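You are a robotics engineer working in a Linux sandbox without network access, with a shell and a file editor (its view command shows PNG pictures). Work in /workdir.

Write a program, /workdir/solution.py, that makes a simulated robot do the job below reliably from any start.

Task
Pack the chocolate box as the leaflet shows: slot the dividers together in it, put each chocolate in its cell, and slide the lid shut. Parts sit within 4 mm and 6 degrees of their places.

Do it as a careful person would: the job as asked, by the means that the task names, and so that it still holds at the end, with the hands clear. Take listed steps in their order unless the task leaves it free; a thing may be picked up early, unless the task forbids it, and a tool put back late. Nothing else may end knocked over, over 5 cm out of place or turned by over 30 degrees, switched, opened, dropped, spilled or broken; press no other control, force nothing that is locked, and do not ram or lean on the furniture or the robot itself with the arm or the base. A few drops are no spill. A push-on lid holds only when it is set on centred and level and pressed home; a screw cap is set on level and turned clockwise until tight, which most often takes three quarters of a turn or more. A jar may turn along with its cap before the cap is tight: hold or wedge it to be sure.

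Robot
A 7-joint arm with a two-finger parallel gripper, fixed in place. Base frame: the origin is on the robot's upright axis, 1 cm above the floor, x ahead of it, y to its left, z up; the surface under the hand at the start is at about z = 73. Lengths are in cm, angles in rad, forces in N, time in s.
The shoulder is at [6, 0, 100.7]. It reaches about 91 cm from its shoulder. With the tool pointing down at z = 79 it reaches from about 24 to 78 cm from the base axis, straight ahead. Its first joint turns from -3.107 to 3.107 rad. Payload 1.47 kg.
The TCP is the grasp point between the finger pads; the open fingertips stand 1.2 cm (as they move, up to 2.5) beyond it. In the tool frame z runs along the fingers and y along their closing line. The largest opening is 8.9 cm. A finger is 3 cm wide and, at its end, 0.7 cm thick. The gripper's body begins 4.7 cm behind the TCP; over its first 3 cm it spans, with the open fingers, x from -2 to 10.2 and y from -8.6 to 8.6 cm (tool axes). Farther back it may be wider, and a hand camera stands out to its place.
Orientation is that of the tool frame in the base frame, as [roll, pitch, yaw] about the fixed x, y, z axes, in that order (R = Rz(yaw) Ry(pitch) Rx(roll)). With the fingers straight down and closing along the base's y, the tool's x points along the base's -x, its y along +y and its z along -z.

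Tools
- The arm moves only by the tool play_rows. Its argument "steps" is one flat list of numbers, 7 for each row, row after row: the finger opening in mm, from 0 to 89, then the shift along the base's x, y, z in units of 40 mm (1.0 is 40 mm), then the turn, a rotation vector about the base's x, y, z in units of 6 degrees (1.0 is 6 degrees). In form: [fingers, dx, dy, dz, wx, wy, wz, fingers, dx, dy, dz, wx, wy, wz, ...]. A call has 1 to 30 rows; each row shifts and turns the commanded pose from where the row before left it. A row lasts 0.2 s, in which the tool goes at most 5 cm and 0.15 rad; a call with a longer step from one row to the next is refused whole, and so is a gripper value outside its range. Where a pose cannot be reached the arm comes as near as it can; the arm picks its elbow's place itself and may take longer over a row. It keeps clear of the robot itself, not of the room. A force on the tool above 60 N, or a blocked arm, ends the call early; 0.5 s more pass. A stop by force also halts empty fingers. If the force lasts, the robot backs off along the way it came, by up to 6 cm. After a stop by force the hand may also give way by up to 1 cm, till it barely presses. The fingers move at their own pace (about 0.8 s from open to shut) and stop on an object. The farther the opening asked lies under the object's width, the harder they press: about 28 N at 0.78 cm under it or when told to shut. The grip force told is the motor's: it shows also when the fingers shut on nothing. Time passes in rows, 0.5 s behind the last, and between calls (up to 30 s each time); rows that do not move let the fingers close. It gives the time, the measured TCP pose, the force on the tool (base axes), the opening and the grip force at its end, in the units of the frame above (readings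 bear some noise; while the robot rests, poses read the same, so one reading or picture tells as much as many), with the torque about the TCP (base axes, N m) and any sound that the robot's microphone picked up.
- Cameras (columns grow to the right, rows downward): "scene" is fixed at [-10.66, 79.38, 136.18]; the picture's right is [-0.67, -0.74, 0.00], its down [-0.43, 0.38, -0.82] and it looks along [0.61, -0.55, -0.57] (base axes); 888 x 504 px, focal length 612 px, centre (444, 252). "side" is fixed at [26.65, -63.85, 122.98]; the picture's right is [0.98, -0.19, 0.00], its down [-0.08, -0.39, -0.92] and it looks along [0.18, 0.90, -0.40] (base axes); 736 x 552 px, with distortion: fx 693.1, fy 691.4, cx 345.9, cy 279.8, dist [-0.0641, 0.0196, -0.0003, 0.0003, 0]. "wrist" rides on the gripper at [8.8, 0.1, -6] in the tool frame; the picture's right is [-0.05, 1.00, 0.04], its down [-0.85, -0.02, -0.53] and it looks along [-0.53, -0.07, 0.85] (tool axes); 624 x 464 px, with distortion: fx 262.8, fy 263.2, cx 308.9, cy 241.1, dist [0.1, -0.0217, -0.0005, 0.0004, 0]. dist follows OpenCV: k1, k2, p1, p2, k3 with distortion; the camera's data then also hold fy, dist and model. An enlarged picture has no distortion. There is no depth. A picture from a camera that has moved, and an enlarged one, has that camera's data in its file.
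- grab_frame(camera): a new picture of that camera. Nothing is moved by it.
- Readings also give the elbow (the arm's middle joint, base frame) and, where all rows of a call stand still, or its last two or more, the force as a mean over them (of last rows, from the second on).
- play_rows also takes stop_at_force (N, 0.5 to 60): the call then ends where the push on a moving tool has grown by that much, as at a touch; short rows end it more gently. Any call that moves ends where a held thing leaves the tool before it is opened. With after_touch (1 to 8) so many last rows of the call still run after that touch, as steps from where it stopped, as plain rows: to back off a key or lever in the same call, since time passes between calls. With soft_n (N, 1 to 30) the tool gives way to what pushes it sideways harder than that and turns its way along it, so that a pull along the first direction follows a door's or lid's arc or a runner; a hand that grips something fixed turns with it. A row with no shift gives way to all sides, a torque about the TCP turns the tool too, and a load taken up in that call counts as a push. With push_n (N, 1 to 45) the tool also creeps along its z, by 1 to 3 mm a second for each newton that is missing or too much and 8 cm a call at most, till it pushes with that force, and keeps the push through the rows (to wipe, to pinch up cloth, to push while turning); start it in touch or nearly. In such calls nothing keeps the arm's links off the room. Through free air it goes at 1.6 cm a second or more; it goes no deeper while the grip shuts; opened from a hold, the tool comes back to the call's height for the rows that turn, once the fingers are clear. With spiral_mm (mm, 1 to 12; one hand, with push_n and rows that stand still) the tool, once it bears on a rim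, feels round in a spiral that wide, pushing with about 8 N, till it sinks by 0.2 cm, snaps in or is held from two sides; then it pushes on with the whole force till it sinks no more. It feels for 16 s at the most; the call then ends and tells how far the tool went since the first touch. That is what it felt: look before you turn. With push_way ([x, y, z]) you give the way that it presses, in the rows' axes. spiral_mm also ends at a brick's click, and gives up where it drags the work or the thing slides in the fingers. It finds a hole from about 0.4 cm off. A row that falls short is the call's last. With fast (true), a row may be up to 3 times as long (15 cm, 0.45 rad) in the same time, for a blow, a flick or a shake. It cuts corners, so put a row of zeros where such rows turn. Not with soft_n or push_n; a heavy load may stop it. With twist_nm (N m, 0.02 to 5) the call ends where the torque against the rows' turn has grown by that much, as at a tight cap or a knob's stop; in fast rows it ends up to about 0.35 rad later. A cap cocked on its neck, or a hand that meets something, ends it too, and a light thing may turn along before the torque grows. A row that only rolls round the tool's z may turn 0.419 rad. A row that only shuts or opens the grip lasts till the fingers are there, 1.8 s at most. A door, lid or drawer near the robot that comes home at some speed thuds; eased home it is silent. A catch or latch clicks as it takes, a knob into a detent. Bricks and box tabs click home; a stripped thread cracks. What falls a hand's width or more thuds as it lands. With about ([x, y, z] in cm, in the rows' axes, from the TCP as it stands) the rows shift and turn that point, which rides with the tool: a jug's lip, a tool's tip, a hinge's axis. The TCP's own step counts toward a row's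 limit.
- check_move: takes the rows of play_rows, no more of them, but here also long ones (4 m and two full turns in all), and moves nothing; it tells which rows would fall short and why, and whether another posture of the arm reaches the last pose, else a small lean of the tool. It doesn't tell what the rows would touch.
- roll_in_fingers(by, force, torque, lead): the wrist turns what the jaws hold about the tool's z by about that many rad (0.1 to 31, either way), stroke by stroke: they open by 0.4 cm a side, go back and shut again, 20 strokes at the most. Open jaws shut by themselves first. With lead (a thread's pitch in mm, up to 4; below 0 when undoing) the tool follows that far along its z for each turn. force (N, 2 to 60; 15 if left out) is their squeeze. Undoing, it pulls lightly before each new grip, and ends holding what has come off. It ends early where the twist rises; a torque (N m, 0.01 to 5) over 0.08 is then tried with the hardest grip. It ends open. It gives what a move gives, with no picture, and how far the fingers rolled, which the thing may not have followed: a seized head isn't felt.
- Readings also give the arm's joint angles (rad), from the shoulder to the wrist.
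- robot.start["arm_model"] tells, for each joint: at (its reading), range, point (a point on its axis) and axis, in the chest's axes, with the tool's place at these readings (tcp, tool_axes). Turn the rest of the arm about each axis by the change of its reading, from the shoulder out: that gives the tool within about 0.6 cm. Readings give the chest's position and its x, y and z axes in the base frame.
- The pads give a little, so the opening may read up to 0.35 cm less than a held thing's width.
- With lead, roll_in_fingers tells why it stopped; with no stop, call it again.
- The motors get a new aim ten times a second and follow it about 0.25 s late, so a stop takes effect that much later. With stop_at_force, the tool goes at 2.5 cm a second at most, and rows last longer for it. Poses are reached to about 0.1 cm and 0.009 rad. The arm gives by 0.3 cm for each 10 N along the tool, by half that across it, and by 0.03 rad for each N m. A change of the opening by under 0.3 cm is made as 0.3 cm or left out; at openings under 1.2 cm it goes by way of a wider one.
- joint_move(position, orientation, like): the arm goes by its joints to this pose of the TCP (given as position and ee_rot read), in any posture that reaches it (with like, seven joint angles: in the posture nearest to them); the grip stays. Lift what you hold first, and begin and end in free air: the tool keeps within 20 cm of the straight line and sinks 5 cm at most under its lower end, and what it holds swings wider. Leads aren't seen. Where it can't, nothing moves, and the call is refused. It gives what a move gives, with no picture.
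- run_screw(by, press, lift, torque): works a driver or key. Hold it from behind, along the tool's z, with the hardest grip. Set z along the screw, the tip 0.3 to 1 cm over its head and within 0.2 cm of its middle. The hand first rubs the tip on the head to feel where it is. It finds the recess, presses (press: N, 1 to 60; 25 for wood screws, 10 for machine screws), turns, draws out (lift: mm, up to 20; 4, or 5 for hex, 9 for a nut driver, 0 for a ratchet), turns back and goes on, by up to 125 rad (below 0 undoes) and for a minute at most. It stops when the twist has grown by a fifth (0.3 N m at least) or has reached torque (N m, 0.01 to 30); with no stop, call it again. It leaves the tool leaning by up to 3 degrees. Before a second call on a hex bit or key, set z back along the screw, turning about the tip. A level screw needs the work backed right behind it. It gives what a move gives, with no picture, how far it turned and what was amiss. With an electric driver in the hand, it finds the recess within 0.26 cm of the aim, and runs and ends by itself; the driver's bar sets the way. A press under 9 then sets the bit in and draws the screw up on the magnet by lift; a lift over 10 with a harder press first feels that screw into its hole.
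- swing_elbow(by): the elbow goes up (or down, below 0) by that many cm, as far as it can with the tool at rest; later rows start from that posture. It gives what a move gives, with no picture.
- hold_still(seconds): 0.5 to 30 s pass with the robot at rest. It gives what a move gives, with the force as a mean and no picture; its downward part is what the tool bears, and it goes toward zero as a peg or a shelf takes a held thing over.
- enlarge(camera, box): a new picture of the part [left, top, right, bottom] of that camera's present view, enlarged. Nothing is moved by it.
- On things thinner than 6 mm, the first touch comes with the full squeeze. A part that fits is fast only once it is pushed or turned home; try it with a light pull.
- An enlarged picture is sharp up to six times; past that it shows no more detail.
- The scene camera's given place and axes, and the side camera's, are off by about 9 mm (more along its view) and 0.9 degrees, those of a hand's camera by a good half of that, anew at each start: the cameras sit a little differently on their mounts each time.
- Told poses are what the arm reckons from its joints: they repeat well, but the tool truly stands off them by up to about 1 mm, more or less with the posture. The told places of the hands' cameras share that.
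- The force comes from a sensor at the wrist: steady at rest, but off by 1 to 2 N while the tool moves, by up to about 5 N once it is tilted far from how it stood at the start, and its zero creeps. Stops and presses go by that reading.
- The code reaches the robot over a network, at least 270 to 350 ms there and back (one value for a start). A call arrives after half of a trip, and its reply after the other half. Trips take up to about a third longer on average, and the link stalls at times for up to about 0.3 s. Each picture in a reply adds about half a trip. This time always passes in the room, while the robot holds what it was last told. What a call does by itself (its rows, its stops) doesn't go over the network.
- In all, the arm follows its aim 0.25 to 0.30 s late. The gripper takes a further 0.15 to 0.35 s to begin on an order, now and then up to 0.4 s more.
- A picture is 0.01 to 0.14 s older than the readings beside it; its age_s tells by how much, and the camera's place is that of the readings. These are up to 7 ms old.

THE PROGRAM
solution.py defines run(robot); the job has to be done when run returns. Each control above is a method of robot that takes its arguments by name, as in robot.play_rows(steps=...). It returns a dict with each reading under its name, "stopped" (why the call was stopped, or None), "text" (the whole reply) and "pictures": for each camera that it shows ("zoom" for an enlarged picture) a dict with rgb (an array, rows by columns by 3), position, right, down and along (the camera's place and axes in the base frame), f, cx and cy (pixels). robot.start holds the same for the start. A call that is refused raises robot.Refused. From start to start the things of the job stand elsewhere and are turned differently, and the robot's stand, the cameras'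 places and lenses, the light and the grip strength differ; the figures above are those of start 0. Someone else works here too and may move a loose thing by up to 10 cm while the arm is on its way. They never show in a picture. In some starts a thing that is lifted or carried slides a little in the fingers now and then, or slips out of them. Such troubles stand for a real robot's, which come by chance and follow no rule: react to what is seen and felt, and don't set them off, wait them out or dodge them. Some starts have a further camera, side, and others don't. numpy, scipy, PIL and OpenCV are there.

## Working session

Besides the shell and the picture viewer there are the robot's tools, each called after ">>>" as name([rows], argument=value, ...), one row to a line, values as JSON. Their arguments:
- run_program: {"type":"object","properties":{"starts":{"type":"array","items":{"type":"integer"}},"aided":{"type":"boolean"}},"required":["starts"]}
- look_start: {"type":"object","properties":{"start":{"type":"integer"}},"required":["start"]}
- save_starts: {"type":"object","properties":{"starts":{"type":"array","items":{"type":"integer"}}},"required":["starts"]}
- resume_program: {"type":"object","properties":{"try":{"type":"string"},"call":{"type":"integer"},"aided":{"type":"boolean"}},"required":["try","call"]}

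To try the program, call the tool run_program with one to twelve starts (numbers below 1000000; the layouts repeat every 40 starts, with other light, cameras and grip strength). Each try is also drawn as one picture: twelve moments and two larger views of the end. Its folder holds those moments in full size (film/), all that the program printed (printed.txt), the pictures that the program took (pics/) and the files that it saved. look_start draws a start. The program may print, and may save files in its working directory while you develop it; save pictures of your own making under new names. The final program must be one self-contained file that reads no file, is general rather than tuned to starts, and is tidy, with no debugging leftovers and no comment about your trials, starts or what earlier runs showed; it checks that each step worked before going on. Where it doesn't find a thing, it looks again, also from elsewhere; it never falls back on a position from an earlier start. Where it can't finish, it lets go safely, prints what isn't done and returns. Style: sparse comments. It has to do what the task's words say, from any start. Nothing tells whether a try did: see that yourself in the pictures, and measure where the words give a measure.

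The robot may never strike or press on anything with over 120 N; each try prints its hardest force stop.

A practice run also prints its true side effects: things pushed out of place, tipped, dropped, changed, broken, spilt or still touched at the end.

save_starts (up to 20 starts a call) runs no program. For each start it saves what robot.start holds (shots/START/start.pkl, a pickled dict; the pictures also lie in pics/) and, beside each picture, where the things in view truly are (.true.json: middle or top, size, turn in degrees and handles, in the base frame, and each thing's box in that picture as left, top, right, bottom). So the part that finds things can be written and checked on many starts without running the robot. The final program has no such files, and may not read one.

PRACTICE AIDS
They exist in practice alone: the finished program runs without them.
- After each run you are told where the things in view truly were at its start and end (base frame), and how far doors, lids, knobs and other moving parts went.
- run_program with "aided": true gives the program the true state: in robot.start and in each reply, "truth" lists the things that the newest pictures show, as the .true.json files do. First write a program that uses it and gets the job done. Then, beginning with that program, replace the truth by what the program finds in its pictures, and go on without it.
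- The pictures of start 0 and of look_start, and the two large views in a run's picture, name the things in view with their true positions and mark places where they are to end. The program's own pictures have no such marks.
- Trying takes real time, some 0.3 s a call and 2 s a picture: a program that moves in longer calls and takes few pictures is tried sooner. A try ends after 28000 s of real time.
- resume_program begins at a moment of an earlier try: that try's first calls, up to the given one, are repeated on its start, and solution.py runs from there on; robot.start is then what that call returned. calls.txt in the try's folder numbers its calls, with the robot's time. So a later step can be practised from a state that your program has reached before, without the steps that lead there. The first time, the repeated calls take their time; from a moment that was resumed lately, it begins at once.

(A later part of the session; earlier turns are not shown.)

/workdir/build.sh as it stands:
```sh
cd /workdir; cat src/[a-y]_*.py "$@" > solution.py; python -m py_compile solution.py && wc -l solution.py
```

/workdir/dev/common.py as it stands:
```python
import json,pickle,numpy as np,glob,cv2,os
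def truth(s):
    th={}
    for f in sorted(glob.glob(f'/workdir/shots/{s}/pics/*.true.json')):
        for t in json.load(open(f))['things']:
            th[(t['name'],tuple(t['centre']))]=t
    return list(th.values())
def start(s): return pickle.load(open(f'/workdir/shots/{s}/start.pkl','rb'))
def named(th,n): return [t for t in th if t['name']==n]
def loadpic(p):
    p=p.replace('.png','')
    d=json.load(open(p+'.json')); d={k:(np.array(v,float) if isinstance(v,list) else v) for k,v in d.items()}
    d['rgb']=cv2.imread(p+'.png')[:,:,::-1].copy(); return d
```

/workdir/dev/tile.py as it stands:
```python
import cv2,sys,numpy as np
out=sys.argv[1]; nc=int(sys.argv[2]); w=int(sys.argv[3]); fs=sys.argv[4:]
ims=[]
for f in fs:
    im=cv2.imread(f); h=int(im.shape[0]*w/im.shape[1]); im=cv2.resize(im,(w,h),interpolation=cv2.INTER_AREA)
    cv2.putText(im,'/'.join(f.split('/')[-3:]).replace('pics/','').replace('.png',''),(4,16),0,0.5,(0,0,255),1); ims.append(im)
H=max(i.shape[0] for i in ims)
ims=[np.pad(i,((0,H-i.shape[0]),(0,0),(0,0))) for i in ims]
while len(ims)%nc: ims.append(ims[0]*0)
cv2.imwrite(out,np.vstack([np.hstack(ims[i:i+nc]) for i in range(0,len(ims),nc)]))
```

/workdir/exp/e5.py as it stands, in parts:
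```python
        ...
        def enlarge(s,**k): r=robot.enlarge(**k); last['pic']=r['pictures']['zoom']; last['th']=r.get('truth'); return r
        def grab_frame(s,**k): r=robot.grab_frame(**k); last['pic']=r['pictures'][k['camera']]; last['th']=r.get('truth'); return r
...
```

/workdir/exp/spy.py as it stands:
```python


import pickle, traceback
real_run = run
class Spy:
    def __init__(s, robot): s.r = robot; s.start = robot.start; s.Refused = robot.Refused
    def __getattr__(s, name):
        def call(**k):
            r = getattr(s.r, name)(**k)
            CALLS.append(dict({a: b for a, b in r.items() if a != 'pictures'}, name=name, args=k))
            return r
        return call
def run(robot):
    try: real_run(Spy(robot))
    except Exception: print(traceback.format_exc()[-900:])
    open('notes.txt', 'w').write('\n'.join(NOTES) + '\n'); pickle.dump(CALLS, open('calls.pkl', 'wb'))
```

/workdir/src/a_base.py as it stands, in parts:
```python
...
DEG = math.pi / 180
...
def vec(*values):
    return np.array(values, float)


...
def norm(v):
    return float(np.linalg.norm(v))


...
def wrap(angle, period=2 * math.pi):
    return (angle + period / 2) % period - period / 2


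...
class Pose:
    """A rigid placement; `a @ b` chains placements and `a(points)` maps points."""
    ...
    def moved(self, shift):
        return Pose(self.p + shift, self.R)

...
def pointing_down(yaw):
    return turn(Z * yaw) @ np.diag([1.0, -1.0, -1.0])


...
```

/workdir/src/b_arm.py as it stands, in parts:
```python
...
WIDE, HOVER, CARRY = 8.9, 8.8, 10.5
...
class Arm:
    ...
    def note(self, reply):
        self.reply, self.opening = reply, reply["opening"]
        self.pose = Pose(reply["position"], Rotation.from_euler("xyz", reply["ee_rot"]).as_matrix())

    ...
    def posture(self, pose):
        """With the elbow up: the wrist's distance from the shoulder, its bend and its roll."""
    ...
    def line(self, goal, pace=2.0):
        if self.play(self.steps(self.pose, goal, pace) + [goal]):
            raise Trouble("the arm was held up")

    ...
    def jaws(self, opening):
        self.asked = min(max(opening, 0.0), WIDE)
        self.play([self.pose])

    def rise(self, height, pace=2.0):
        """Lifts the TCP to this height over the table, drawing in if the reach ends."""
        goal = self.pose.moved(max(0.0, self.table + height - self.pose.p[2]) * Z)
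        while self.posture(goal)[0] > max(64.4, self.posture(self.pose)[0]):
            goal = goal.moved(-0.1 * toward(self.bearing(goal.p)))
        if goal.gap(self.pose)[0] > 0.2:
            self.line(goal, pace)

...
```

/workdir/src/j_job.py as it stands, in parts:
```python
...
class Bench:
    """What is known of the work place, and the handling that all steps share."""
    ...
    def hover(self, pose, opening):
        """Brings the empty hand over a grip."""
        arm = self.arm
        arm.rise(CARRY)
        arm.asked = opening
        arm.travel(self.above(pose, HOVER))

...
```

View /workdir/viz/m.png

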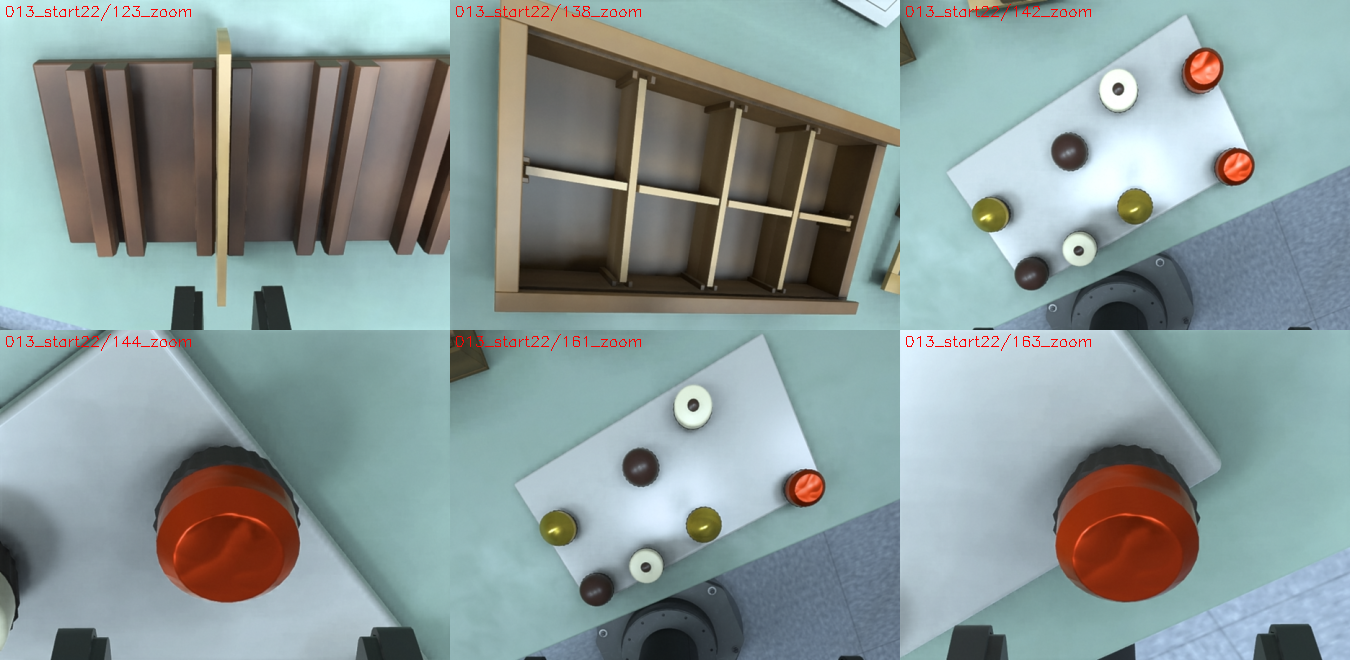

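```bash
cd /workdir/dev; ls ../runs/013_start22/pics/*.png | tail -13 | xargs -n1 basename | tr '\n' ' '; python tile.py ../viz/m.png 4 380 $(ls ../runs/013_start22/pics/*.png | tail -13 | awk 'NR%3==0'); python - <<'E'
import pickle
C=pickle.load(open('/workdir/runs/013_start22/calls.pkl','rb'))
print(C[135]['text'][-400:]); print(C[135].keys())
for i in (133,134,135,136,137,144,147,155,158,166,169): print(i,[x for x in C[i-1]['truth'] if 'red' in x['name'] and x['centre'][1]<10])
E
```

```text
171_zoom.png 173_zoom.png 175_zoom.png 183_zoom.png 186_zoom.png 188_zoom.png 196_zoom.png 198_zoom.png 200_zoom.png 208_zoom.png 210_zoom.png 212_zoom.png 219_zoom.png 
ee_rot: [-3.138, -0.003, 0.26]
force: [0.0, -0.1, 0.2]
mean force: [0.03, -0.04, 0.22]
torque: [0.02, -0.01, 0.01]
opening: 2.5
finger_force: 0.1
joint angles: [0.642, 0.187, -0.468, 2.445, 0.171, 0.532, -0.227]
elbow: [15.5, 4.09, 128.62]
joints allow a turn about the tool's z of: [3.84, -2.967]
chest position: [-0.03, -0.0, 100.71]
chest axes: [[1.0, 0.0, 0.0], [0.0, 1.0, 0.0], [0.0, 0.0, 1.0]]
dict_keys(['stopped', 'text', 'time', 'position', 'ee_rot', 'force', 'mean force', 'torque', 'opening', 'finger_force', 'joint angles', 'elbow', "joints allow a turn about the tool's z of", 'chest position', 'chest axes', 'truth', 'name', 'args'])
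133 [{'name': 'red foil praline', 'centre': [47.2, 6.7, 75.9], 'size': [2.9, 2.8, 2.3], 'yaw': 103.0, 'tilt': 0, 'foot_top_z': [74.7, 77.0]}]
134 [{'name': 'red foil praline', 'centre': [47.2, 6.7, 75.9], 'size': [2.9, 2.8, 2.3], 'yaw': 103.0, 'tilt': 0, 'foot_top_z': [74.7, 77.0]}]
135 [{'name': 'red foil praline', 'centre': [47.2, 6.7, 75.9], 'size': [2.9, 2.8, 2.3], 'yaw': 103.0, 'tilt': 0, 'foot_top_z': [74.7, 77.0]}]
136 [{'name': 'red foil praline', 'centre': [47.2, 6.7, 75.9], 'size': [2.9, 2.8, 2.3], 'yaw': 103.0, 'tilt': 0, 'foot_top_z': [74.7, 77.0]}]
137 [{'name': 'red foil praline', 'centre': [47.2, 6.7, 75.9], 'size': [2.9, 2.8, 2.3], 'yaw': 103.0, 'tilt': 0, 'foot_top_z': [74.7, 77.0]}]
144 [{'name': 'red foil praline', 'centre': [47.2, 6.7, 75.9], 'size': [2.9, 2.8, 2.3], 'yaw': 103.0, 'tilt': 0, 'foot_top_z': [74.7, 77.0]}]
147 [{'name': 'red foil praline', 'centre': [47.2, 6.7, 75.9], 'size': [2.9, 2.8, 2.3], 'yaw': 103.0, 'tilt': 0, 'foot_top_z': [74.7, 77.0]}]
155 [{'name': 'red foil praline', 'centre': [47.2, 6.7, 75.9], 'size': [2.9, 2.8, 2.3], 'yaw': 103.0, 'tilt': 0, 'foot_top_z': [74.7, 77.0]}]
158 [{'name': 'red foil praline', 'centre': [47.1, 6.8, 75.9], 'size': [2.9, 2.8, 2.3], 'yaw': 103.0, 'tilt': 0, 'foot_top_z': [74.7, 77.0]}]
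166 [{'name': 'red foil praline', 'centre': [47.1, 6.8, 75.9], 'size': [2.9, 2.8, 2.3], 'yaw': 103.0, 'tilt': 0, 'foot_top_z': [74.7, 77.0]}]
169 [{'name': 'red foil praline', 'centre': [47.1, 6.9, 75.9], 'size': [2.9, 2.8, 2.3], 'yaw': 103.0, 'tilt': 0, 'foot_top_z': [74.7, 77.0]}]
```

View /workdir/viz/m.png

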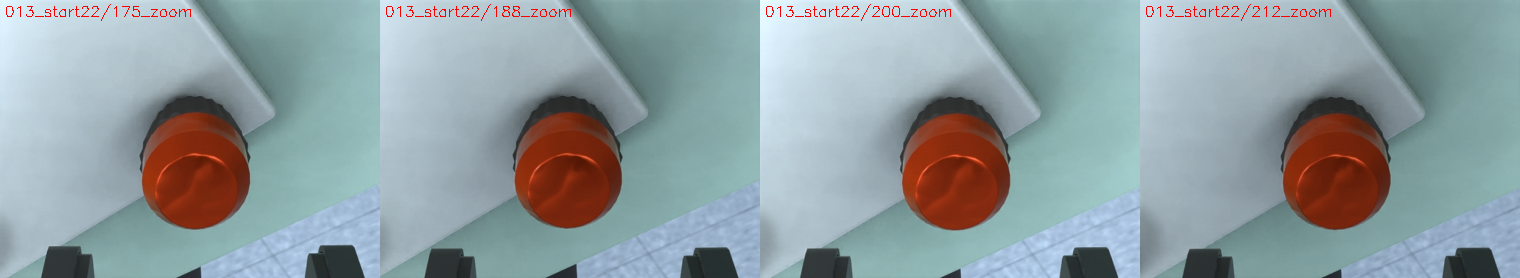

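```bash
cd /workdir; ls runs exp; grep -il "broken" runs/*/printed.txt; for r in runs/00[5-9]*; do echo == $r; grep -i -E "open|grip|ff" $r/printed.txt | cut -c1-170 | head -24; done
```

```text
exp:
drop.py
e1.py
e2.py
e3.py
e4.py
e5.py
lib0.py
spy.py

runs:
003_start0
004_start0
005_start0
006_start0
007_start0
008_start0
009_start1
009_start2
010_start1
011_start18
011_start2
011_start20
011_start21
011_start26
011_start29
011_start31
011_start36
011_start39
011_start4
011_start5
012_start1
012_start22
013_start1
013_start22
013_start39
013_start5
== runs/005_start0
== runs/006_start0
open err [-0.09  0.   -0.08] [-0.008  0.005 -0.001] p [47.71 30.95 81.55] F [0.07, -0.06, 0.3] T [0.03, 0.0, 0.0] o 1.28 0.0 q -0.272 -1.068 {}
open err [-0.06 -0.09 -0.01] [-0.007  0.005  0.   ] p [47.63 28.71 81.91] F [0.0, -0.08, 0.07] T [0.02, 0.01, -0.02] o 1.28 0.0 q -0.464 0.403 {}
open err [0. 0. 0.] [0. 0. 0.] p [47.54 33.24 81.97] F [0.04, -0.22, 0.18] T [0.05, 0.01, 0.0] o 1.28 0.0 q -0.421 0.482 {}
open err [0.01 0.01 0.01] [0. 0. 0.] p [47.46 37.78 81.47] F [-0.02, -0.04, 0.0] T [0.01, -0.01, 0.0] o 1.28 0.0 q -0.38 0.536 {}
== runs/007_start0
open [47.64 31.07 78.  ] [0.1, -0.1, 0.1] [0.02, 0.01, 0.0] 1.28 0.0 {}
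open [47.68 28.75 78.82] [0.0, -0.4, 0.0] [0.06, 0.0, -0.01] 1.28 0.2 {}
open [47.56 33.4  78.91] [0.0, -0.2, 0.0] [0.03, -0.02, 0.0] 1.28 0.1 {}
open [47.47 37.91 78.87] [0.1, -0.1, 0.0] [0.02, 0.0, 0.01] 1.28 0.1 {}
shut dark chocolate truffle 2.8 [46.06  3.81 77.26] [0.1, -0.2, 0.2] [0.05, 0.0, 0.0] 2.81 0.0 {}
open [45.36 26.6  79.51] [0.0, -0.2, -0.1] [0.05, -0.01, 0.0] 3.07 0.1 {}
open [45.18 30.94 78.88] [0.1, -0.3, 0.0] [0.06, 0.01, 0.01] 3.19 0.1 {}
open [45.16 35.53 78.89] [-0.1, -0.2, 0.1] [0.04, -0.02, 0.01] 3.13 0.0 {}
open [45.01 40.06 78.89] [0.3, -0.4, 0.2] [0.05, 0.04, 0.01] 3.13 0.1 {}
open [50.17 26.75 80.15] [0.3, -0.2, 0.1] [0.03, 0.04, 0.01] 3.16 0.1 {}
open [50.09 31.15 78.01] [0.1, -0.5, 0.3] [0.04, 0.02, 0.01] 3.13 0.1 {}
shut dark chocolate truffle 2.0 [50.66  7.95 77.24] [0.2, -0.3, 0.2] [0.05, 0.03, 0.01] 2.67 16.2 {}
open [49.86 35.7  78.85] [0.2, -0.2, 0.3] [0.04, 0.03, 0.0] 3.16 0.0 {}
open [49.7  40.26 78.91] [0.3, -0.2, 0.1] [0.04, 0.04, 0.02] 3.13 0.1 {}
== runs/008_start0
== runs/009_start1
opening: 8.89
== runs/009_start2
opening: 8.87
```

```bash
cd /workdir; grep -E "^shut|^lift|^up" runs/007_start0/printed.txt | cut -c1-150; tail -5 runs/007_start0/printed.txt | cut -c1-300;  grep -n "choc\|praline" runs/007_start0/solution.py | cut -c1-220; grep -h -E "shut" runs/008_start0/printed.txt | cut -c1-160
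```

```text
shut [25.88 47.85 78.12] [0.0, -0.1, 0.2] [0.03, 0.01, 0.0] 0.32 25.1 {}
shut [27.77 46.55 77.82] [0.1, -0.3, 0.1] [0.05, 0.02, -0.01] 0.29 24.7 {}
shut [29.83 43.29 77.82] [0.0, -0.1, 0.1] [0.04, 0.0, -0.01] 0.32 25.2 {}
shut [31.82 40.15 77.83] [0.2, 0.1, 0.4] [0.0, 0.0, 0.01] 0.29 24.9 {}
shut dark chocolate truffle 2.8 [46.06  3.81 77.26] [0.1, -0.2, 0.2] [0.05, 0.0, 0.0] 2.81 0.0 {}
up [46.06  3.78 82.28] [0.1, -0.1, -0.2] [0.01, 0.01, 0.01] 2.81 0.1 {}
shut gold foil praline 2.7 [49.31  0.51 77.27] [0.1, -0.1, 0.1] [0.04, 0.02, 0.01] 2.81 2.4 {}
up [49.31  0.54 82.31] [0.1, -0.3, -0.2] [0.05, 0.0, 0.01] 2.81 2.1 {}
shut white chocolate praline 2.6 [52.44 -4.95 77.29] [0.1, -0.3, 0.2] [0.06, 0.01, 0.01] 2.81 4.2 {}
up [52.39 -4.95 82.28] [0.0, -0.4, -0.2] [0.06, 0.0, 0.01] 2.81 4.0 {}
shut red foil praline 2.5 [52.63  4.43 77.19] [0.3, -0.5, 0.1] [0.07, 0.04, 0.01] 2.64 6.7 {}
up [52.61  4.42 82.18] [0.3, -0.5, -0.1] [0.08, 0.05, 0.01] 2.67 5.6 {}
shut white chocolate praline 2.4 [57.79 -9.43 77.19] [0.3, -0.5, 0.4] [0.07, 0.04, 0.01] 2.73 7.7 {}
up [57.78 -9.41 82.2 ] [0.1, -0.5, 0.0] [0.08, 0.02, 0.01] 2.73 7.5 {}
shut red foil praline 2.3 [62.01 -5.92 77.26] [0.1, -0.4, 0.4] [0.07, 0.01, 0.01] 2.67 9.8 {}
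up [62.   -5.94 82.29] [0.1, -0.4, -0.2] [0.04, 0.0, 0.01] 2.67 10.0 {}
shut dark chocolate truffle 2.0 [50.66  7.95 77.24] [0.2, -0.3, 0.2] [0.05, 0.03, 0.01] 2.67 16.2 {}
up [50.71  7.99 82.3 ] [0.3, -0.1, -0.1] [0.02, 0.05, 0.01] 2.67 16.5 {}
shut gold foil praline 0.0 [59.42 -2.04 77.25] [0.1, -0.3, 0.1] [0.05, 0.01, 0.0] 2.35 27.7 {}
up [59.4  -2.15 82.29] [0.3, -0.2, -0.2] [0.04, 0.04, 0.01] 2.29 27.7 {}
open [49.7  40.26 78.91] [0.3, -0.2, 0.1] [0.04, 0.04, 0.02] 3.13 0.1 {}
     [('choc', [0.3, 0.1, 2.4], 0), ('dark', [-6.3, 2.5, 1.8], 0), ('gold', [-2.0, 2.5, 2.0], 0), ('whit', [2.7, 2.3, 1.6], 0), ('red ', [7.1, 2.3, 1.7], 0), ('whit', [-6.5, -2.4, 1.6], 0), ('red ', [-2.1, -2.5, 1.7], 0), ('dark', [2.5, -2.4, 1.8], 0), ('gold', [6.9, -2.4, 2.0], 0)]
 settled 4 [-2.53  2.31  2.55] [-0.006 -0.018  0.11 ]
lid [75.81 18.53 79.57] [0.2, -0.2, 0.0] [0.04, 0.03, 0.0] 0.0 20.7 {}
   truth [('sliding l', [69.9, 14.8, 75.0], 11.0, 5), ('lid rest', [70.8, 13.5, 73.7], -75.0, 0)]
1:"""Packs the chocolate box: dividers, chocolates as the leaflet's chart shows, then the lid."""
```

```bash
cd /workdir; sed -n '134,137p;145,148p;156,159p;167,170p' runs/013_start22/calls.txt | tr '\n' ';'; cat > solution.py <<'E'
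def run(robot):
    def show(r, tag):
        print(tag, r['time'], r['position'], r['opening'], r['finger_force'], r['force'], [(x['centre'], x['tilt']) for x in r['truth'] if 'red' in x['name'] and x['centre'][1] < 10])
    robot.enlarge(camera='wrist', box=[200, 130, 450, 316])
    for o in (31, 27.5, 25.6):
        show(robot.play_rows(steps=[o, 0, 0, 0, 0, 0, 0]), o)
        robot.enlarge(camera='wrist', box=[200, 130, 450, 316])
        for k in range(3): show(robot.hold_still(seconds=0.5), 'hold')
E
```

```text
134 259.5 s play_rows;135 262.2 s play_rows;136 264.7 s play_rows;137 266.3 s play_rows;145 280.4 s play_rows;146 283.1 s play_rows;147 284.6 s play_rows;148 286.1 s play_rows;156 300.1 s play_rows;157 303.0 s play_rows;158 304.5 s play_rows;159 306.0 s play_rows;167 320.0 s play_rows;168 322.7 s play_rows;169 324.2 s play_rows;170 325.7 s play_rows;
```

>>> resume_program(try="013_start22", call=135, aided=true)

```text
start 22: the program ran to its end; ended at 282 s after 16 calls; force stops 0; side effects: cb red0 is still touched; picture: runs/014_start22/film.png
truly, at the start (base frame, cm): chocolate box middle [43.9, 43.6, 76.4], turned -51.0 degrees; long divider middle [16.0, 46.2, 76.0], turned 73.0 degrees; short divider middle [17.1, 43.9, 76.0], turned -112.0 degrees; short divider middle [18.5, 41.4, 76.0], turned -103.0 degrees; short divider middle [24.1, 41.1, 76.0], turned -112.0 degrees; dark chocolate truffle middle [33.0, 19.0, 76.0], turned 20.0 degrees; gold foil praline middle [41.6, 12.8, 76.1], turned -79.0 degrees; white chocolate praline middle [36.7, 15.8, 75.8], turned -150.0 degrees; red foil praline middle [47.2, 6.7, 75.9], turned 103.0 degrees; white chocolate praline middle [49.1, 17.0, 75.8], turned -28.0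 degrees; red foil praline middle [52.4, 11.8, 75.9], turned 98.0 degrees; dark chocolate truffle middle [43.7, 19.1, 76.0], turned 52.0 degrees; gold foil praline middle [36.7, 23.6, 76.1], turned -79.0 degrees; sliding lid middle [60.9, 29.3, 76.0], turned -150.0 degrees; chocolate platter middle [43.4, 16.7, 74.4], turned -39.0 degrees
truly, at the end (base frame, cm): chocolate box middle [44.1, 43.8, 76.4], turned -51.0 degrees; long divider middle [44.1, 43.7, 75.9], turned -51.0 degrees; short divider middle [41.3, 47.4, 75.9], turned -141.0 degrees; short divider middle [44.1, 43.7, 75.9], turned -141.0 degrees; short divider middle [47.0, 40.2, 75.9], turned -142.0 degrees; dark chocolate truffle middle [33.0, 19.0, 76.0], turned 20.0 degrees; gold foil praline middle [41.6, 12.8, 76.1], turned -79.0 degrees; white chocolate praline middle [36.7, 15.8, 75.8], turned -150.0 degrees; red foil praline middle [47.2, 6.7, 75.9], turned 103.0 degrees; white chocolate praline middle [49.1, 17.0, 75.8], turned -28.0 degrees; red foil praline middle [50.3, 40.0, 75.7], turned 112.0 degrees; dark chocolate truffle middle [43.7, 19.1, 76.0], turned 52.0 degrees; gold foil praline middle [36.7, 23.6, 76.1], turned -79.0 degrees; sliding lid middle [60.9, 29.3, 76.0], turned -150.0 degrees; chocolate platter middle [43.4, 16.7, 74.4], turned -39.0 degrees; lid rest middle [61.6, 27.1, 74.7], turned -67.0 degrees
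31 264.2 [47.06, 6.69, 78.39] 3.08 0.1 [0.0, 0.1, 0.2] [([47.2, 6.7, 75.9], 0)]
hold 266.0 [47.06, 6.69, 78.39] 3.08 0.0 [0.1, 0.2, 0.1] [([47.2, 6.7, 75.9], 0)]
hold 267.3 [47.06, 6.69, 78.39] 3.08 0.0 [0.0, -0.1, 0.2] [([47.2, 6.7, 75.9], 0)]
hold 268.6 [47.06, 6.69, 78.39] 3.08 0.0 [0.1, -0.1, 0.1] [([47.2, 6.7, 75.9], 0)]
27.5 270.3 [47.06, 6.69, 78.39] 2.85 1.3 [0.0, 0.1, 0.1] [([47.2, 6.7, 75.9], 0)]
hold 272.1 [47.06, 6.69, 78.39] 2.85 0.8 [0.1, -0.1, 0.0] [([47.2, 6.7, 75.9], 0)]
hold 273.4 [47.06, 6.69, 78.39] 2.85 0.9 [0.0, -0.1, 0.2] [([47.2, 6.7, 75.9], 0)]
hold 274.8 [47.06, 6.69, 78.39] 2.85 1.1 [0.1, 0.0, 0.2] [([47.2, 6.7, 75.9], 0)]
25.6 277.4 [47.06, 6.69, 78.39] 2.57 0.3 [0.2, 0.1, 0.1] [([47.2, 6.7, 75.9], 0)]
hold 279.2 [47.06, 6.69, 78.39] 2.57 1.0 [0.0, 0.0, 0.1] [([47.2, 6.7, 75.9], 0)]
hold 280.6 [47.06, 6.69, 78.39] 2.57 1.0 [0.1, 0.0, 0.1] [([47.2, 6.7, 75.9], 0)]
hold 281.9 [47.06, 6.69, 78.39] 2.57 1.6 [0.1, 0.0, 0.0] [([47.2, 6.7, 75.9], 0)]
```

```bash
cd /workdir/dev; ls ../runs/014_start22/pics/*.png | tail -4; python tile.py ../viz/m.png 4 400 $(ls ../runs/014_start22/pics/*.png | tail -4)
```

```text
../runs/014_start22/pics/167_zoom.png
../runs/014_start22/pics/170_zoom.png
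../runs/014_start22/pics/175_zoom.png
../runs/014_start22/pics/180_zoom.png
```

View /workdir/viz/m.png

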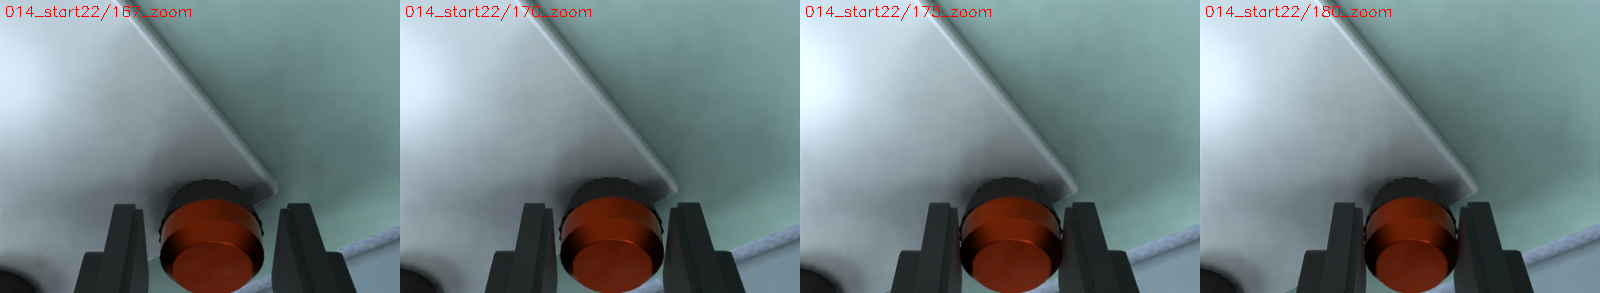

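```bash
cd /workdir/dev; python - <<'E'
import cv2,numpy as np
ims=[cv2.imread(f'../runs/014_start22/pics/{n}_zoom.png')[260:,200:470] for n in (170,175,180)]
cv2.imwrite('../viz/m.png',np.vstack([cv2.resize(i,None,fx=2,fy=1.2) for i in ims]))
E
```

```text
(no output)
```

View /workdir/viz/m.png

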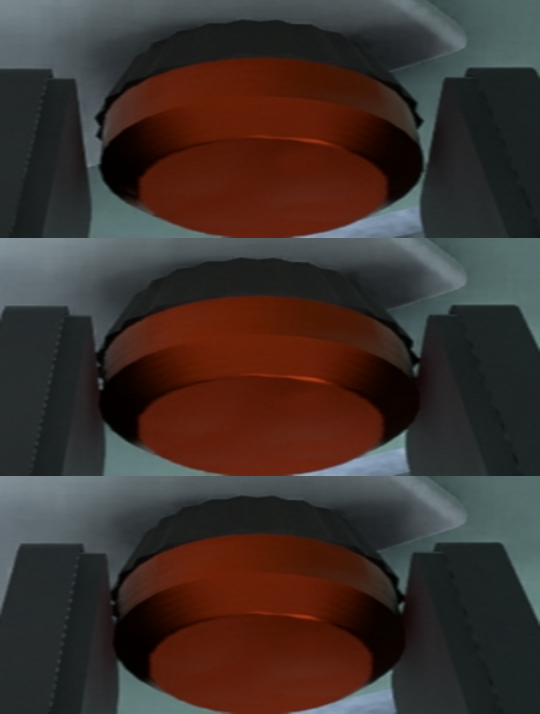

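```bash
cd /workdir/dev; cat > t_grips.py <<'E'
from lib import *
for f in sorted(sum([glob.glob('/workdir/runs/%s*/calls.pkl'%a) for a in sys.argv[1:]],[])):
    C=pickle.load(open(f,'rb')); P=[c for c in C if c['name']=='play_rows']
    for i in range(1,len(P)-2):
        a,c=P[i-1],P[i]; o=c['args']['steps'][0]
        if 20<o<29 and o<a['args']['steps'][0] and len(c['args']['steps'])==7:
            t=min([x for x in c['truth'] if 'praline' in x['name'] or 'truffle' in x['name']],key=lambda x:norm(np.array(x['centre'])-c['position']))
            print(f.split('/')[3],t['name'][:4],t['size'],'asked %.2f'%(o/10),'rel %4.0f'%(wrap(t['yaw']-c['ee_rot'][2]/DEG-90,180)),'dt %.1f'%(c['time']-a['time']),'h %.2f'%(c['position'][2]-2.49-t['foot_top_z'][0]),[(p['opening'],p['finger_force']) for p in P[i:i+3]])
E
python t_grips.py 012 013
```

```text
012_start1 red  [2.8, 2.7, 2.2] asked 2.49 rel  -75 dt 1.5 h 1.32 [(2.68, 4.5), (2.68, 4.4), (2.68, 4.4)]
012_start1 whit [2.8, 2.7, 2.0] asked 2.49 rel   62 dt 1.5 h 1.29 [(2.64, 4.3), (2.64, 3.9), (2.64, 3.5)]
013_start1 red  [2.8, 2.7, 2.2] asked 2.49 rel  -75 dt 1.5 h 1.28 [(2.68, 4.6), (2.68, 4.5), (2.68, 4.2)]
013_start1 whit [2.8, 2.7, 2.0] asked 2.49 rel   62 dt 1.5 h 1.22 [(2.68, 3.6), (2.68, 3.4), (2.68, 3.9)]
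013_start1 gold [2.8, 2.7, 2.8] asked 2.49 rel  -38 dt 1.5 h 1.20 [(2.68, 3.0), (2.68, 2.9), (2.68, 3.3)]
013_start1 dark [2.8, 2.7, 2.5] asked 2.49 rel  -77 dt 1.4 h 1.22 [(2.64, 4.0), (2.64, 3.7), (2.64, 3.7)]
013_start1 gold [2.8, 2.7, 2.8] asked 2.49 rel  -15 dt 1.7 h 1.30 [(2.6, 1.7), (2.6, 1.6), (2.6, 1.6)]
013_start1 dark [2.8, 2.7, 2.5] asked 2.49 rel   15 dt 1.7 h 1.16 [(2.6, 2.1), (2.6, 1.9), (2.6, 2.0)]
013_start1 red  [2.8, 2.7, 2.2] asked 2.49 rel   73 dt 1.5 h 1.33 [(2.68, 3.7), (2.68, 3.5), (2.68, 3.9)]
013_start1 whit [2.8, 2.7, 2.0] asked 2.49 rel  -87 dt 1.3 h 1.14 [(2.64, 3.8), (2.64, 3.5), (2.64, 3.4)]
013_start22 red  [2.9, 2.8, 2.3] asked 2.56 rel   -7 dt 1.6 h 1.25 [(2.69, 5.0), (2.69, 5.2), (2.69, 4.3)]
013_start22 red  [2.9, 2.8, 2.3] asked 2.56 rel   -2 dt 2.5 h 1.23 [(2.5, 0.1), (3.55, 0.0), (3.55, 0.0)]
013_start22 red  [2.9, 2.8, 2.3] asked 2.56 rel   -2 dt 1.5 h 1.20 [(2.54, 0.6), (3.51, 0.1), (3.51, 0.0)]
013_start22 red  [2.9, 2.8, 2.3] asked 2.56 rel   -2 dt 1.5 h 1.24 [(2.54, 0.1), (3.51, 0.0), (3.51, 0.0)]
013_start22 red  [2.9, 2.8, 2.3] asked 2.56 rel   -2 dt 1.5 h 1.17 [(2.57, 0.1), (3.55, 0.1), (3.55, 0.0)]
013_start22 red  [2.9, 2.8, 2.3] asked 2.56 rel   -2 dt 1.4 h 1.21 [(2.61, 0.1), (3.59, 0.0), (3.59, 0.1)]
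013_start39 red  [2.7, 2.6, 2.1] asked 2.39 rel  -70 dt 1.5 h 1.15 [(2.6, 6.4), (2.6, 6.1), (2.6, 6.2)]
013_start39 whit [2.7, 2.6, 2.0] asked 2.39 rel   64 dt 1.5 h 1.12 [(2.57, 6.7), (2.57, 6.9), (2.57, 6.6)]
013_start39 gold [2.7, 2.6, 2.7] asked 2.39 rel  -79 dt 1.5 h 1.14 [(2.57, 5.9), (2.57, 5.5), (2.57, 6.1)]
013_start39 gold [2.7, 2.6, 2.7] asked 2.39 rel   -8 dt 1.5 h 1.11 [(2.6, 4.5), (2.6, 4.0), (2.6, 4.0)]
013_start39 dark [2.7, 2.6, 2.4] asked 2.39 rel  -58 dt 1.5 h 1.02 [(2.57, 3.9), (2.57, 3.5), (2.57, 3.9)]
013_start5 red  [2.9, 2.7, 2.2] asked 2.53 rel  -55 dt 1.5 h 1.16 [(2.64, 2.2), (2.64, 2.2), (2.64, 2.5)]
013_start5 whit [2.9, 2.7, 2.1] asked 2.53 rel  -25 dt 1.5 h 1.08 [(2.73, 4.8), (2.73, 4.6), (2.73, 4.4)]
013_start5 gold [2.9, 2.7, 2.8] asked 2.53 rel  -31 dt 1.5 h 1.17 [(2.73, 4.1), (2.73, 3.9), (2.73, 4.0)]
013_start5 dark [2.9, 2.7, 2.5] asked 2.53 rel   74 dt 1.2 h 1.17 [(2.73, 4.0), (2.73, 4.0), (2.73, 4.4)]
013_start5 gold [2.9, 2.7, 2.8] asked 2.53 rel  -10 dt 1.5 h 1.21 [(2.67, 3.6), (2.67, 3.0), (2.67, 4.1)]
013_start5 dark [2.9, 2.7, 2.5] asked 2.53 rel   52 dt 1.5 h 1.06 [(2.64, 2.7), (2.64, 2.7), (2.64, 2.5)]
013_start5 red  [2.9, 2.7, 2.2] asked 2.53 rel  -71 dt 1.8 h 1.20 [(2.73, 4.3), (2.73, 3.9), (2.73, 4.0)]
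013_start5 whit [2.9, 2.7, 2.1] asked 2.53 rel  -46 dt 1.4 h 1.08 [(2.73, 5.0), (2.73, 4.5), (2.73, 4.0)]
```

```bash
cd /workdir; cat > exp/grip.py <<'E'


def run(robot):
    b = Bench(robot); arm = b.arm
    T = {}
    for n in robot.start['pictures']:
        for t in robot.grab_frame(camera=n)['truth']: T[t['name'], tuple(t['centre'])] = t
    S = [t for t in T.values() if 'praline' in t['name'] or 'truffle' in t['name']]
    box = [t for t in T.values() if t['name'] == 'chocolate box'][0]
    s = box['size'][0] / 19.6; arm.table = box['foot_top_z'][0]; w = 2.8 * s
    plans = [[(r, .2) for r in (40, 20, 10, 5, 3, 0)], [(r, .2) for r in (50, 70, 80, 85, 87, 90)],
             [(0, u) for u in (0, .05, .1, .15, .2)], [(45, u) for u in (0, .05, .1, .2, .3, .4)]]
    for i, t in enumerate(S):
        out = []
        for k, (rel, under) in enumerate(plans[i % 4]):
            p = vec(*t['centre'][:2], t['foot_top_z'][0] + (1.17 if 'dark' in t['name'] else 1.27) * s + 2.49)
            if k == 0:
                flip = min((0, math.pi), key=lambda f: abs(arm.posture(Pose(p, pointing_down((t['yaw'] - 90 - rel) * DEG + f)))[2]))
            pose = Pose(p, pointing_down((t['yaw'] - 90 - rel) * DEG + flip))
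            if k == 0: b.hover(pose, w + .8)
            else: arm.line(arm.pose.moved(2 * Z)); arm.line(pose.moved(2 * Z))
            arm.line(pose, .7)
            t0 = arm.reply['time']; arm.jaws(w - under); r = arm.reply
            out.append('%d/%.2f: %.2f %.1fN %.1fs' % (rel, under, r['opening'] - w, r['finger_force'], r['time'] - t0))
            arm.jaws(w + .8)
        note(t['name'][:4], ' | '.join(out), level=2)
    arm.rise(CARRY)
E
bash build.sh exp/grip.py exp/spy.py
```

```text
1589 solution.py
```

>>> run_program(starts=[22,39], aided=true)

```text
start 22: the program ran to its end; ended at 258 s after 161 calls; force stops 0; side effects: cb brown0 broken; cb gold0 broken; the hand isn't clear of cb red1; picture: runs/015_start22/film.png
truly, at the start (base frame, cm): chocolate box middle [43.9, 43.6, 76.4], turned -51.0 degrees; long divider middle [16.0, 46.2, 76.0], turned 73.0 degrees; short divider middle [17.1, 43.9, 76.0], turned -112.0 degrees; short divider middle [18.5, 41.4, 76.0], turned -103.0 degrees; short divider middle [24.1, 41.1, 76.0], turned -112.0 degrees; dark chocolate truffle middle [33.0, 19.0, 76.0], turned 20.0 degrees; gold foil praline middle [41.6, 12.8, 76.1], turned -79.0 degrees; white chocolate praline middle [36.7, 15.8, 75.8], turned -150.0 degrees; red foil praline middle [47.2, 6.7, 75.9], turned 103.0 degrees; white chocolate praline middle [49.1, 17.0, 75.8], turned -28.0 degrees; red foil praline middle [52.4, 11.8, 75.9], turned 98.0 degrees; dark chocolate truffle middle [43.7, 19.1, 76.0], turned 52.0 degrees; gold foil praline middle [36.7, 23.6, 76.1], turned -79.0 degrees; sliding lid middle [60.9, 29.3, 76.0], turned -150.0 degrees; chocolate platter middle [43.4, 16.7, 74.4], turned -39.0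 degrees
truly, at the end (base frame, cm): chocolate box middle [43.9, 43.6, 76.4], turned -51.0 degrees; long divider middle [16.0, 46.2, 76.0], turned 73.0 degrees; short divider middle [17.1, 43.9, 76.0], turned -112.0 degrees; short divider middle [18.5, 41.4, 76.0], turned -103.0 degrees; short divider middle [24.1, 41.1, 76.0], turned -112.0 degrees; dark chocolate truffle middle [33.0, 19.0, 76.0], turned 18.0 degrees; gold foil praline middle [41.6, 12.8, 76.1], turned -76.0 degrees; white chocolate praline middle [36.7, 15.9, 75.8], turned -150.0 degrees; red foil praline middle [47.2, 6.7, 75.9], turned 104.0 degrees; white chocolate praline middle [49.2, 17.0, 75.8], turned -29.0 degrees; red foil praline middle [52.4, 11.8, 75.9], turned 99.0 degrees; dark chocolate truffle middle [43.7, 19.1, 76.0], turned 52.0 degrees; gold foil praline middle [36.7, 23.6, 76.1], turned -79.0 degrees; sliding lid middle [60.9, 29.3, 76.0], turned -150.0 degrees; chocolate platter middle [43.4, 16.7, 74.4], turned -39.0 degrees; lid rest middle [61.6, 27.1, 74.7], turned -67.0 degrees
Traceback (most recent call last):
  File "solution.py", line 1587, in run
    try: real_run(Spy(robot))
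         ~~~~~~~~^^^^^^^^^^^^
  File "solution.py", line 1569, in run
    t0 = arm.reply['time']; arm.jaws(w - under); r = arm.reply
                            ~~~~~~~~^^^^^^^^^^^
  File "solution.py", line 295, in jaws
    self.play([self.pose])
    ~~~~~~~~~^^^^^^^^^^^^^
  File "solution.py", line 266, in play
    raise Slipped("the part slipped out of the fingers")
<run_path>.Slipped: the part slipped out of the fingers

start 39: the program ran to its end; ended at 89 s after 52 calls; force stops 0; side effects: cb gold0 is still touched; picture: runs/015_start39/film.png
truly, at the start (base frame, cm): chocolate box middle [38.9, 62.6, 75.4], turned 157.0 degrees; long divider middle [10.0, 70.0, 75.1], turned 34.0 degrees; short divider middle [10.1, 65.6, 75.1], turned -149.0 degrees; short divider middle [14.7, 64.5, 75.1], turned -149.0 degrees; short divider middle [15.0, 62.0, 75.1], turned -147.0 degrees; dark chocolate truffle middle [43.6, 29.5, 75.0], turned 77.0 degrees; gold foil praline middle [51.2, 22.3, 75.2], turned -22.0 degrees; white chocolate praline middle [47.3, 26.2, 74.8], turned -26.0 degrees; red foil praline middle [52.1, 18.5, 74.9], turned 172.0 degrees; white chocolate praline middle [48.2, 32.7, 74.8], turned 68.0 degrees; red foil praline middle [58.8, 22.5, 74.9], turned -175.0 degrees; dark chocolate truffle middle [44.5, 36.1, 75.0], turned -95.0 degrees; gold foil praline middle [56.1, 26.7, 75.2], turned 41.0 degrees; sliding lid middle [58.4, 42.9, 75.1], turned -111.0 degrees; divider block middle [12.2, 66.5, 73.9], turned -57.0 degrees
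truly, at the end (base frame, cm): chocolate box middle [38.9, 62.6, 75.4], turned 157.0 degrees; long divider middle [10.0, 70.0, 75.1], turned 34.0 degrees; short divider middle [10.1, 65.6, 75.1], turned -149.0 degrees; short divider middle [14.7, 64.5, 75.1], turned -149.0 degrees; short divider middle [15.0, 62.0, 75.1], turned -147.0 degrees; dark chocolate truffle middle [43.6, 29.5, 75.0], turned 77.0 degrees; gold foil praline middle [51.3, 22.3, 75.2], turned -21.0 degrees; white chocolate praline middle [47.3, 26.2, 74.8], turned -26.0 degrees; red foil praline middle [52.2, 18.2, 74.9], turned 173.0 degrees; white chocolate praline middle [48.2, 32.7, 74.8], turned 68.0 degrees; red foil praline middle [58.8, 22.5, 74.9], turned -175.0 degrees; dark chocolate truffle middle [44.5, 36.1, 75.0], turned -95.0 degrees; gold foil praline middle [56.1, 26.7, 75.2], turned 41.0 degrees; sliding lid middle [58.4, 42.9, 75.1], turned -111.0 degrees; chocolate platter middle [50.4, 27.4, 73.5], turned -45.0 degrees; lid rest middle [58.5, 45.6, 73.9], turned -27.0 degrees
Traceback (most recent call last):
  File "solution.py", line 1587, in run
    try: real_run(Spy(robot))
         ~~~~~~~~^^^^^^^^^^^^
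  File "solution.py", line 1569, in run
    t0 = arm.reply['time']; arm.jaws(w - under); r = arm.reply
                            ~~~~~~~~^^^^^^^^^^^
  File "solution.py", line 295, in jaws
    self.play([self.pose])
    ~~~~~~~~~^^^^^^^^^^^^^
  File "solution.py", line 266, in play
    raise Slipped("the part slipped out of the fingers")
<run_path>.Slipped: the part slipped out of the fingers
```

```bash
cd /workdir; cat runs/015_*/notes.txt
```

```text
#32 dark 40/0.20: -0.06 3.3N 1.5s | 20/0.20: -0.37 21.1N 1.4s | 10/0.20: -0.22 0.1N 1.5s | 5/0.20: -0.18 0.2N 1.5s | 3/0.20: -0.18 0.0N 1.3s | 0/0.20: -0.18 0.3N 1.5s
#62 gold 50/0.20: -0.18 10.7N 1.5s | 70/0.20: -0.14 0.2N 1.4s | 80/0.20: -0.14 0.0N 1.5s | 85/0.20: -0.14 0.1N 1.5s | 87/0.20: -0.14 0.1N 1.6s | 90/0.20: -0.14 0.1N 1.5s
#87 whit 0/0.00: 0.02 1.7N 1.7s | 0/0.05: -0.02 2.6N 1.4s | 0/0.10: -0.02 2.4N 1.5s | 0/0.15: -0.06 4.5N 1.7s | 0/0.20: -0.02 3.9N 1.5s
#117 red  45/0.00: 0.02 0.1N 1.7s | 45/0.05: -0.02 0.7N 1.7s | 45/0.10: -0.02 2.2N 1.5s | 45/0.20: -0.10 4.1N 1.7s | 45/0.30: -0.10 4.7N 1.4s | 45/0.40: -0.14 6.6N 2.2s
#147 whit 40/0.20: -0.06 3.3N 1.5s | 20/0.20: -0.37 21.1N 1.4s | 10/0.20: -0.18 0.5N 1.5s | 5/0.20: -0.18 0.5N 1.5s | 3/0.20: -0.14 0.1N 1.4s | 0/0.20: -0.14 0.5N 1.5s
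#32 dark 40/0.20: 0.00 4.7N 1.7s | 20/0.20: 0.75 0.2N 2.3s | 10/0.20: -0.03 3.2N 1.6s | 5/0.20: 0.00 6.0N 1.5s | 3/0.20: 0.00 3.7N 1.5s | 0/0.20: 0.00 5.1N 1.4s
```

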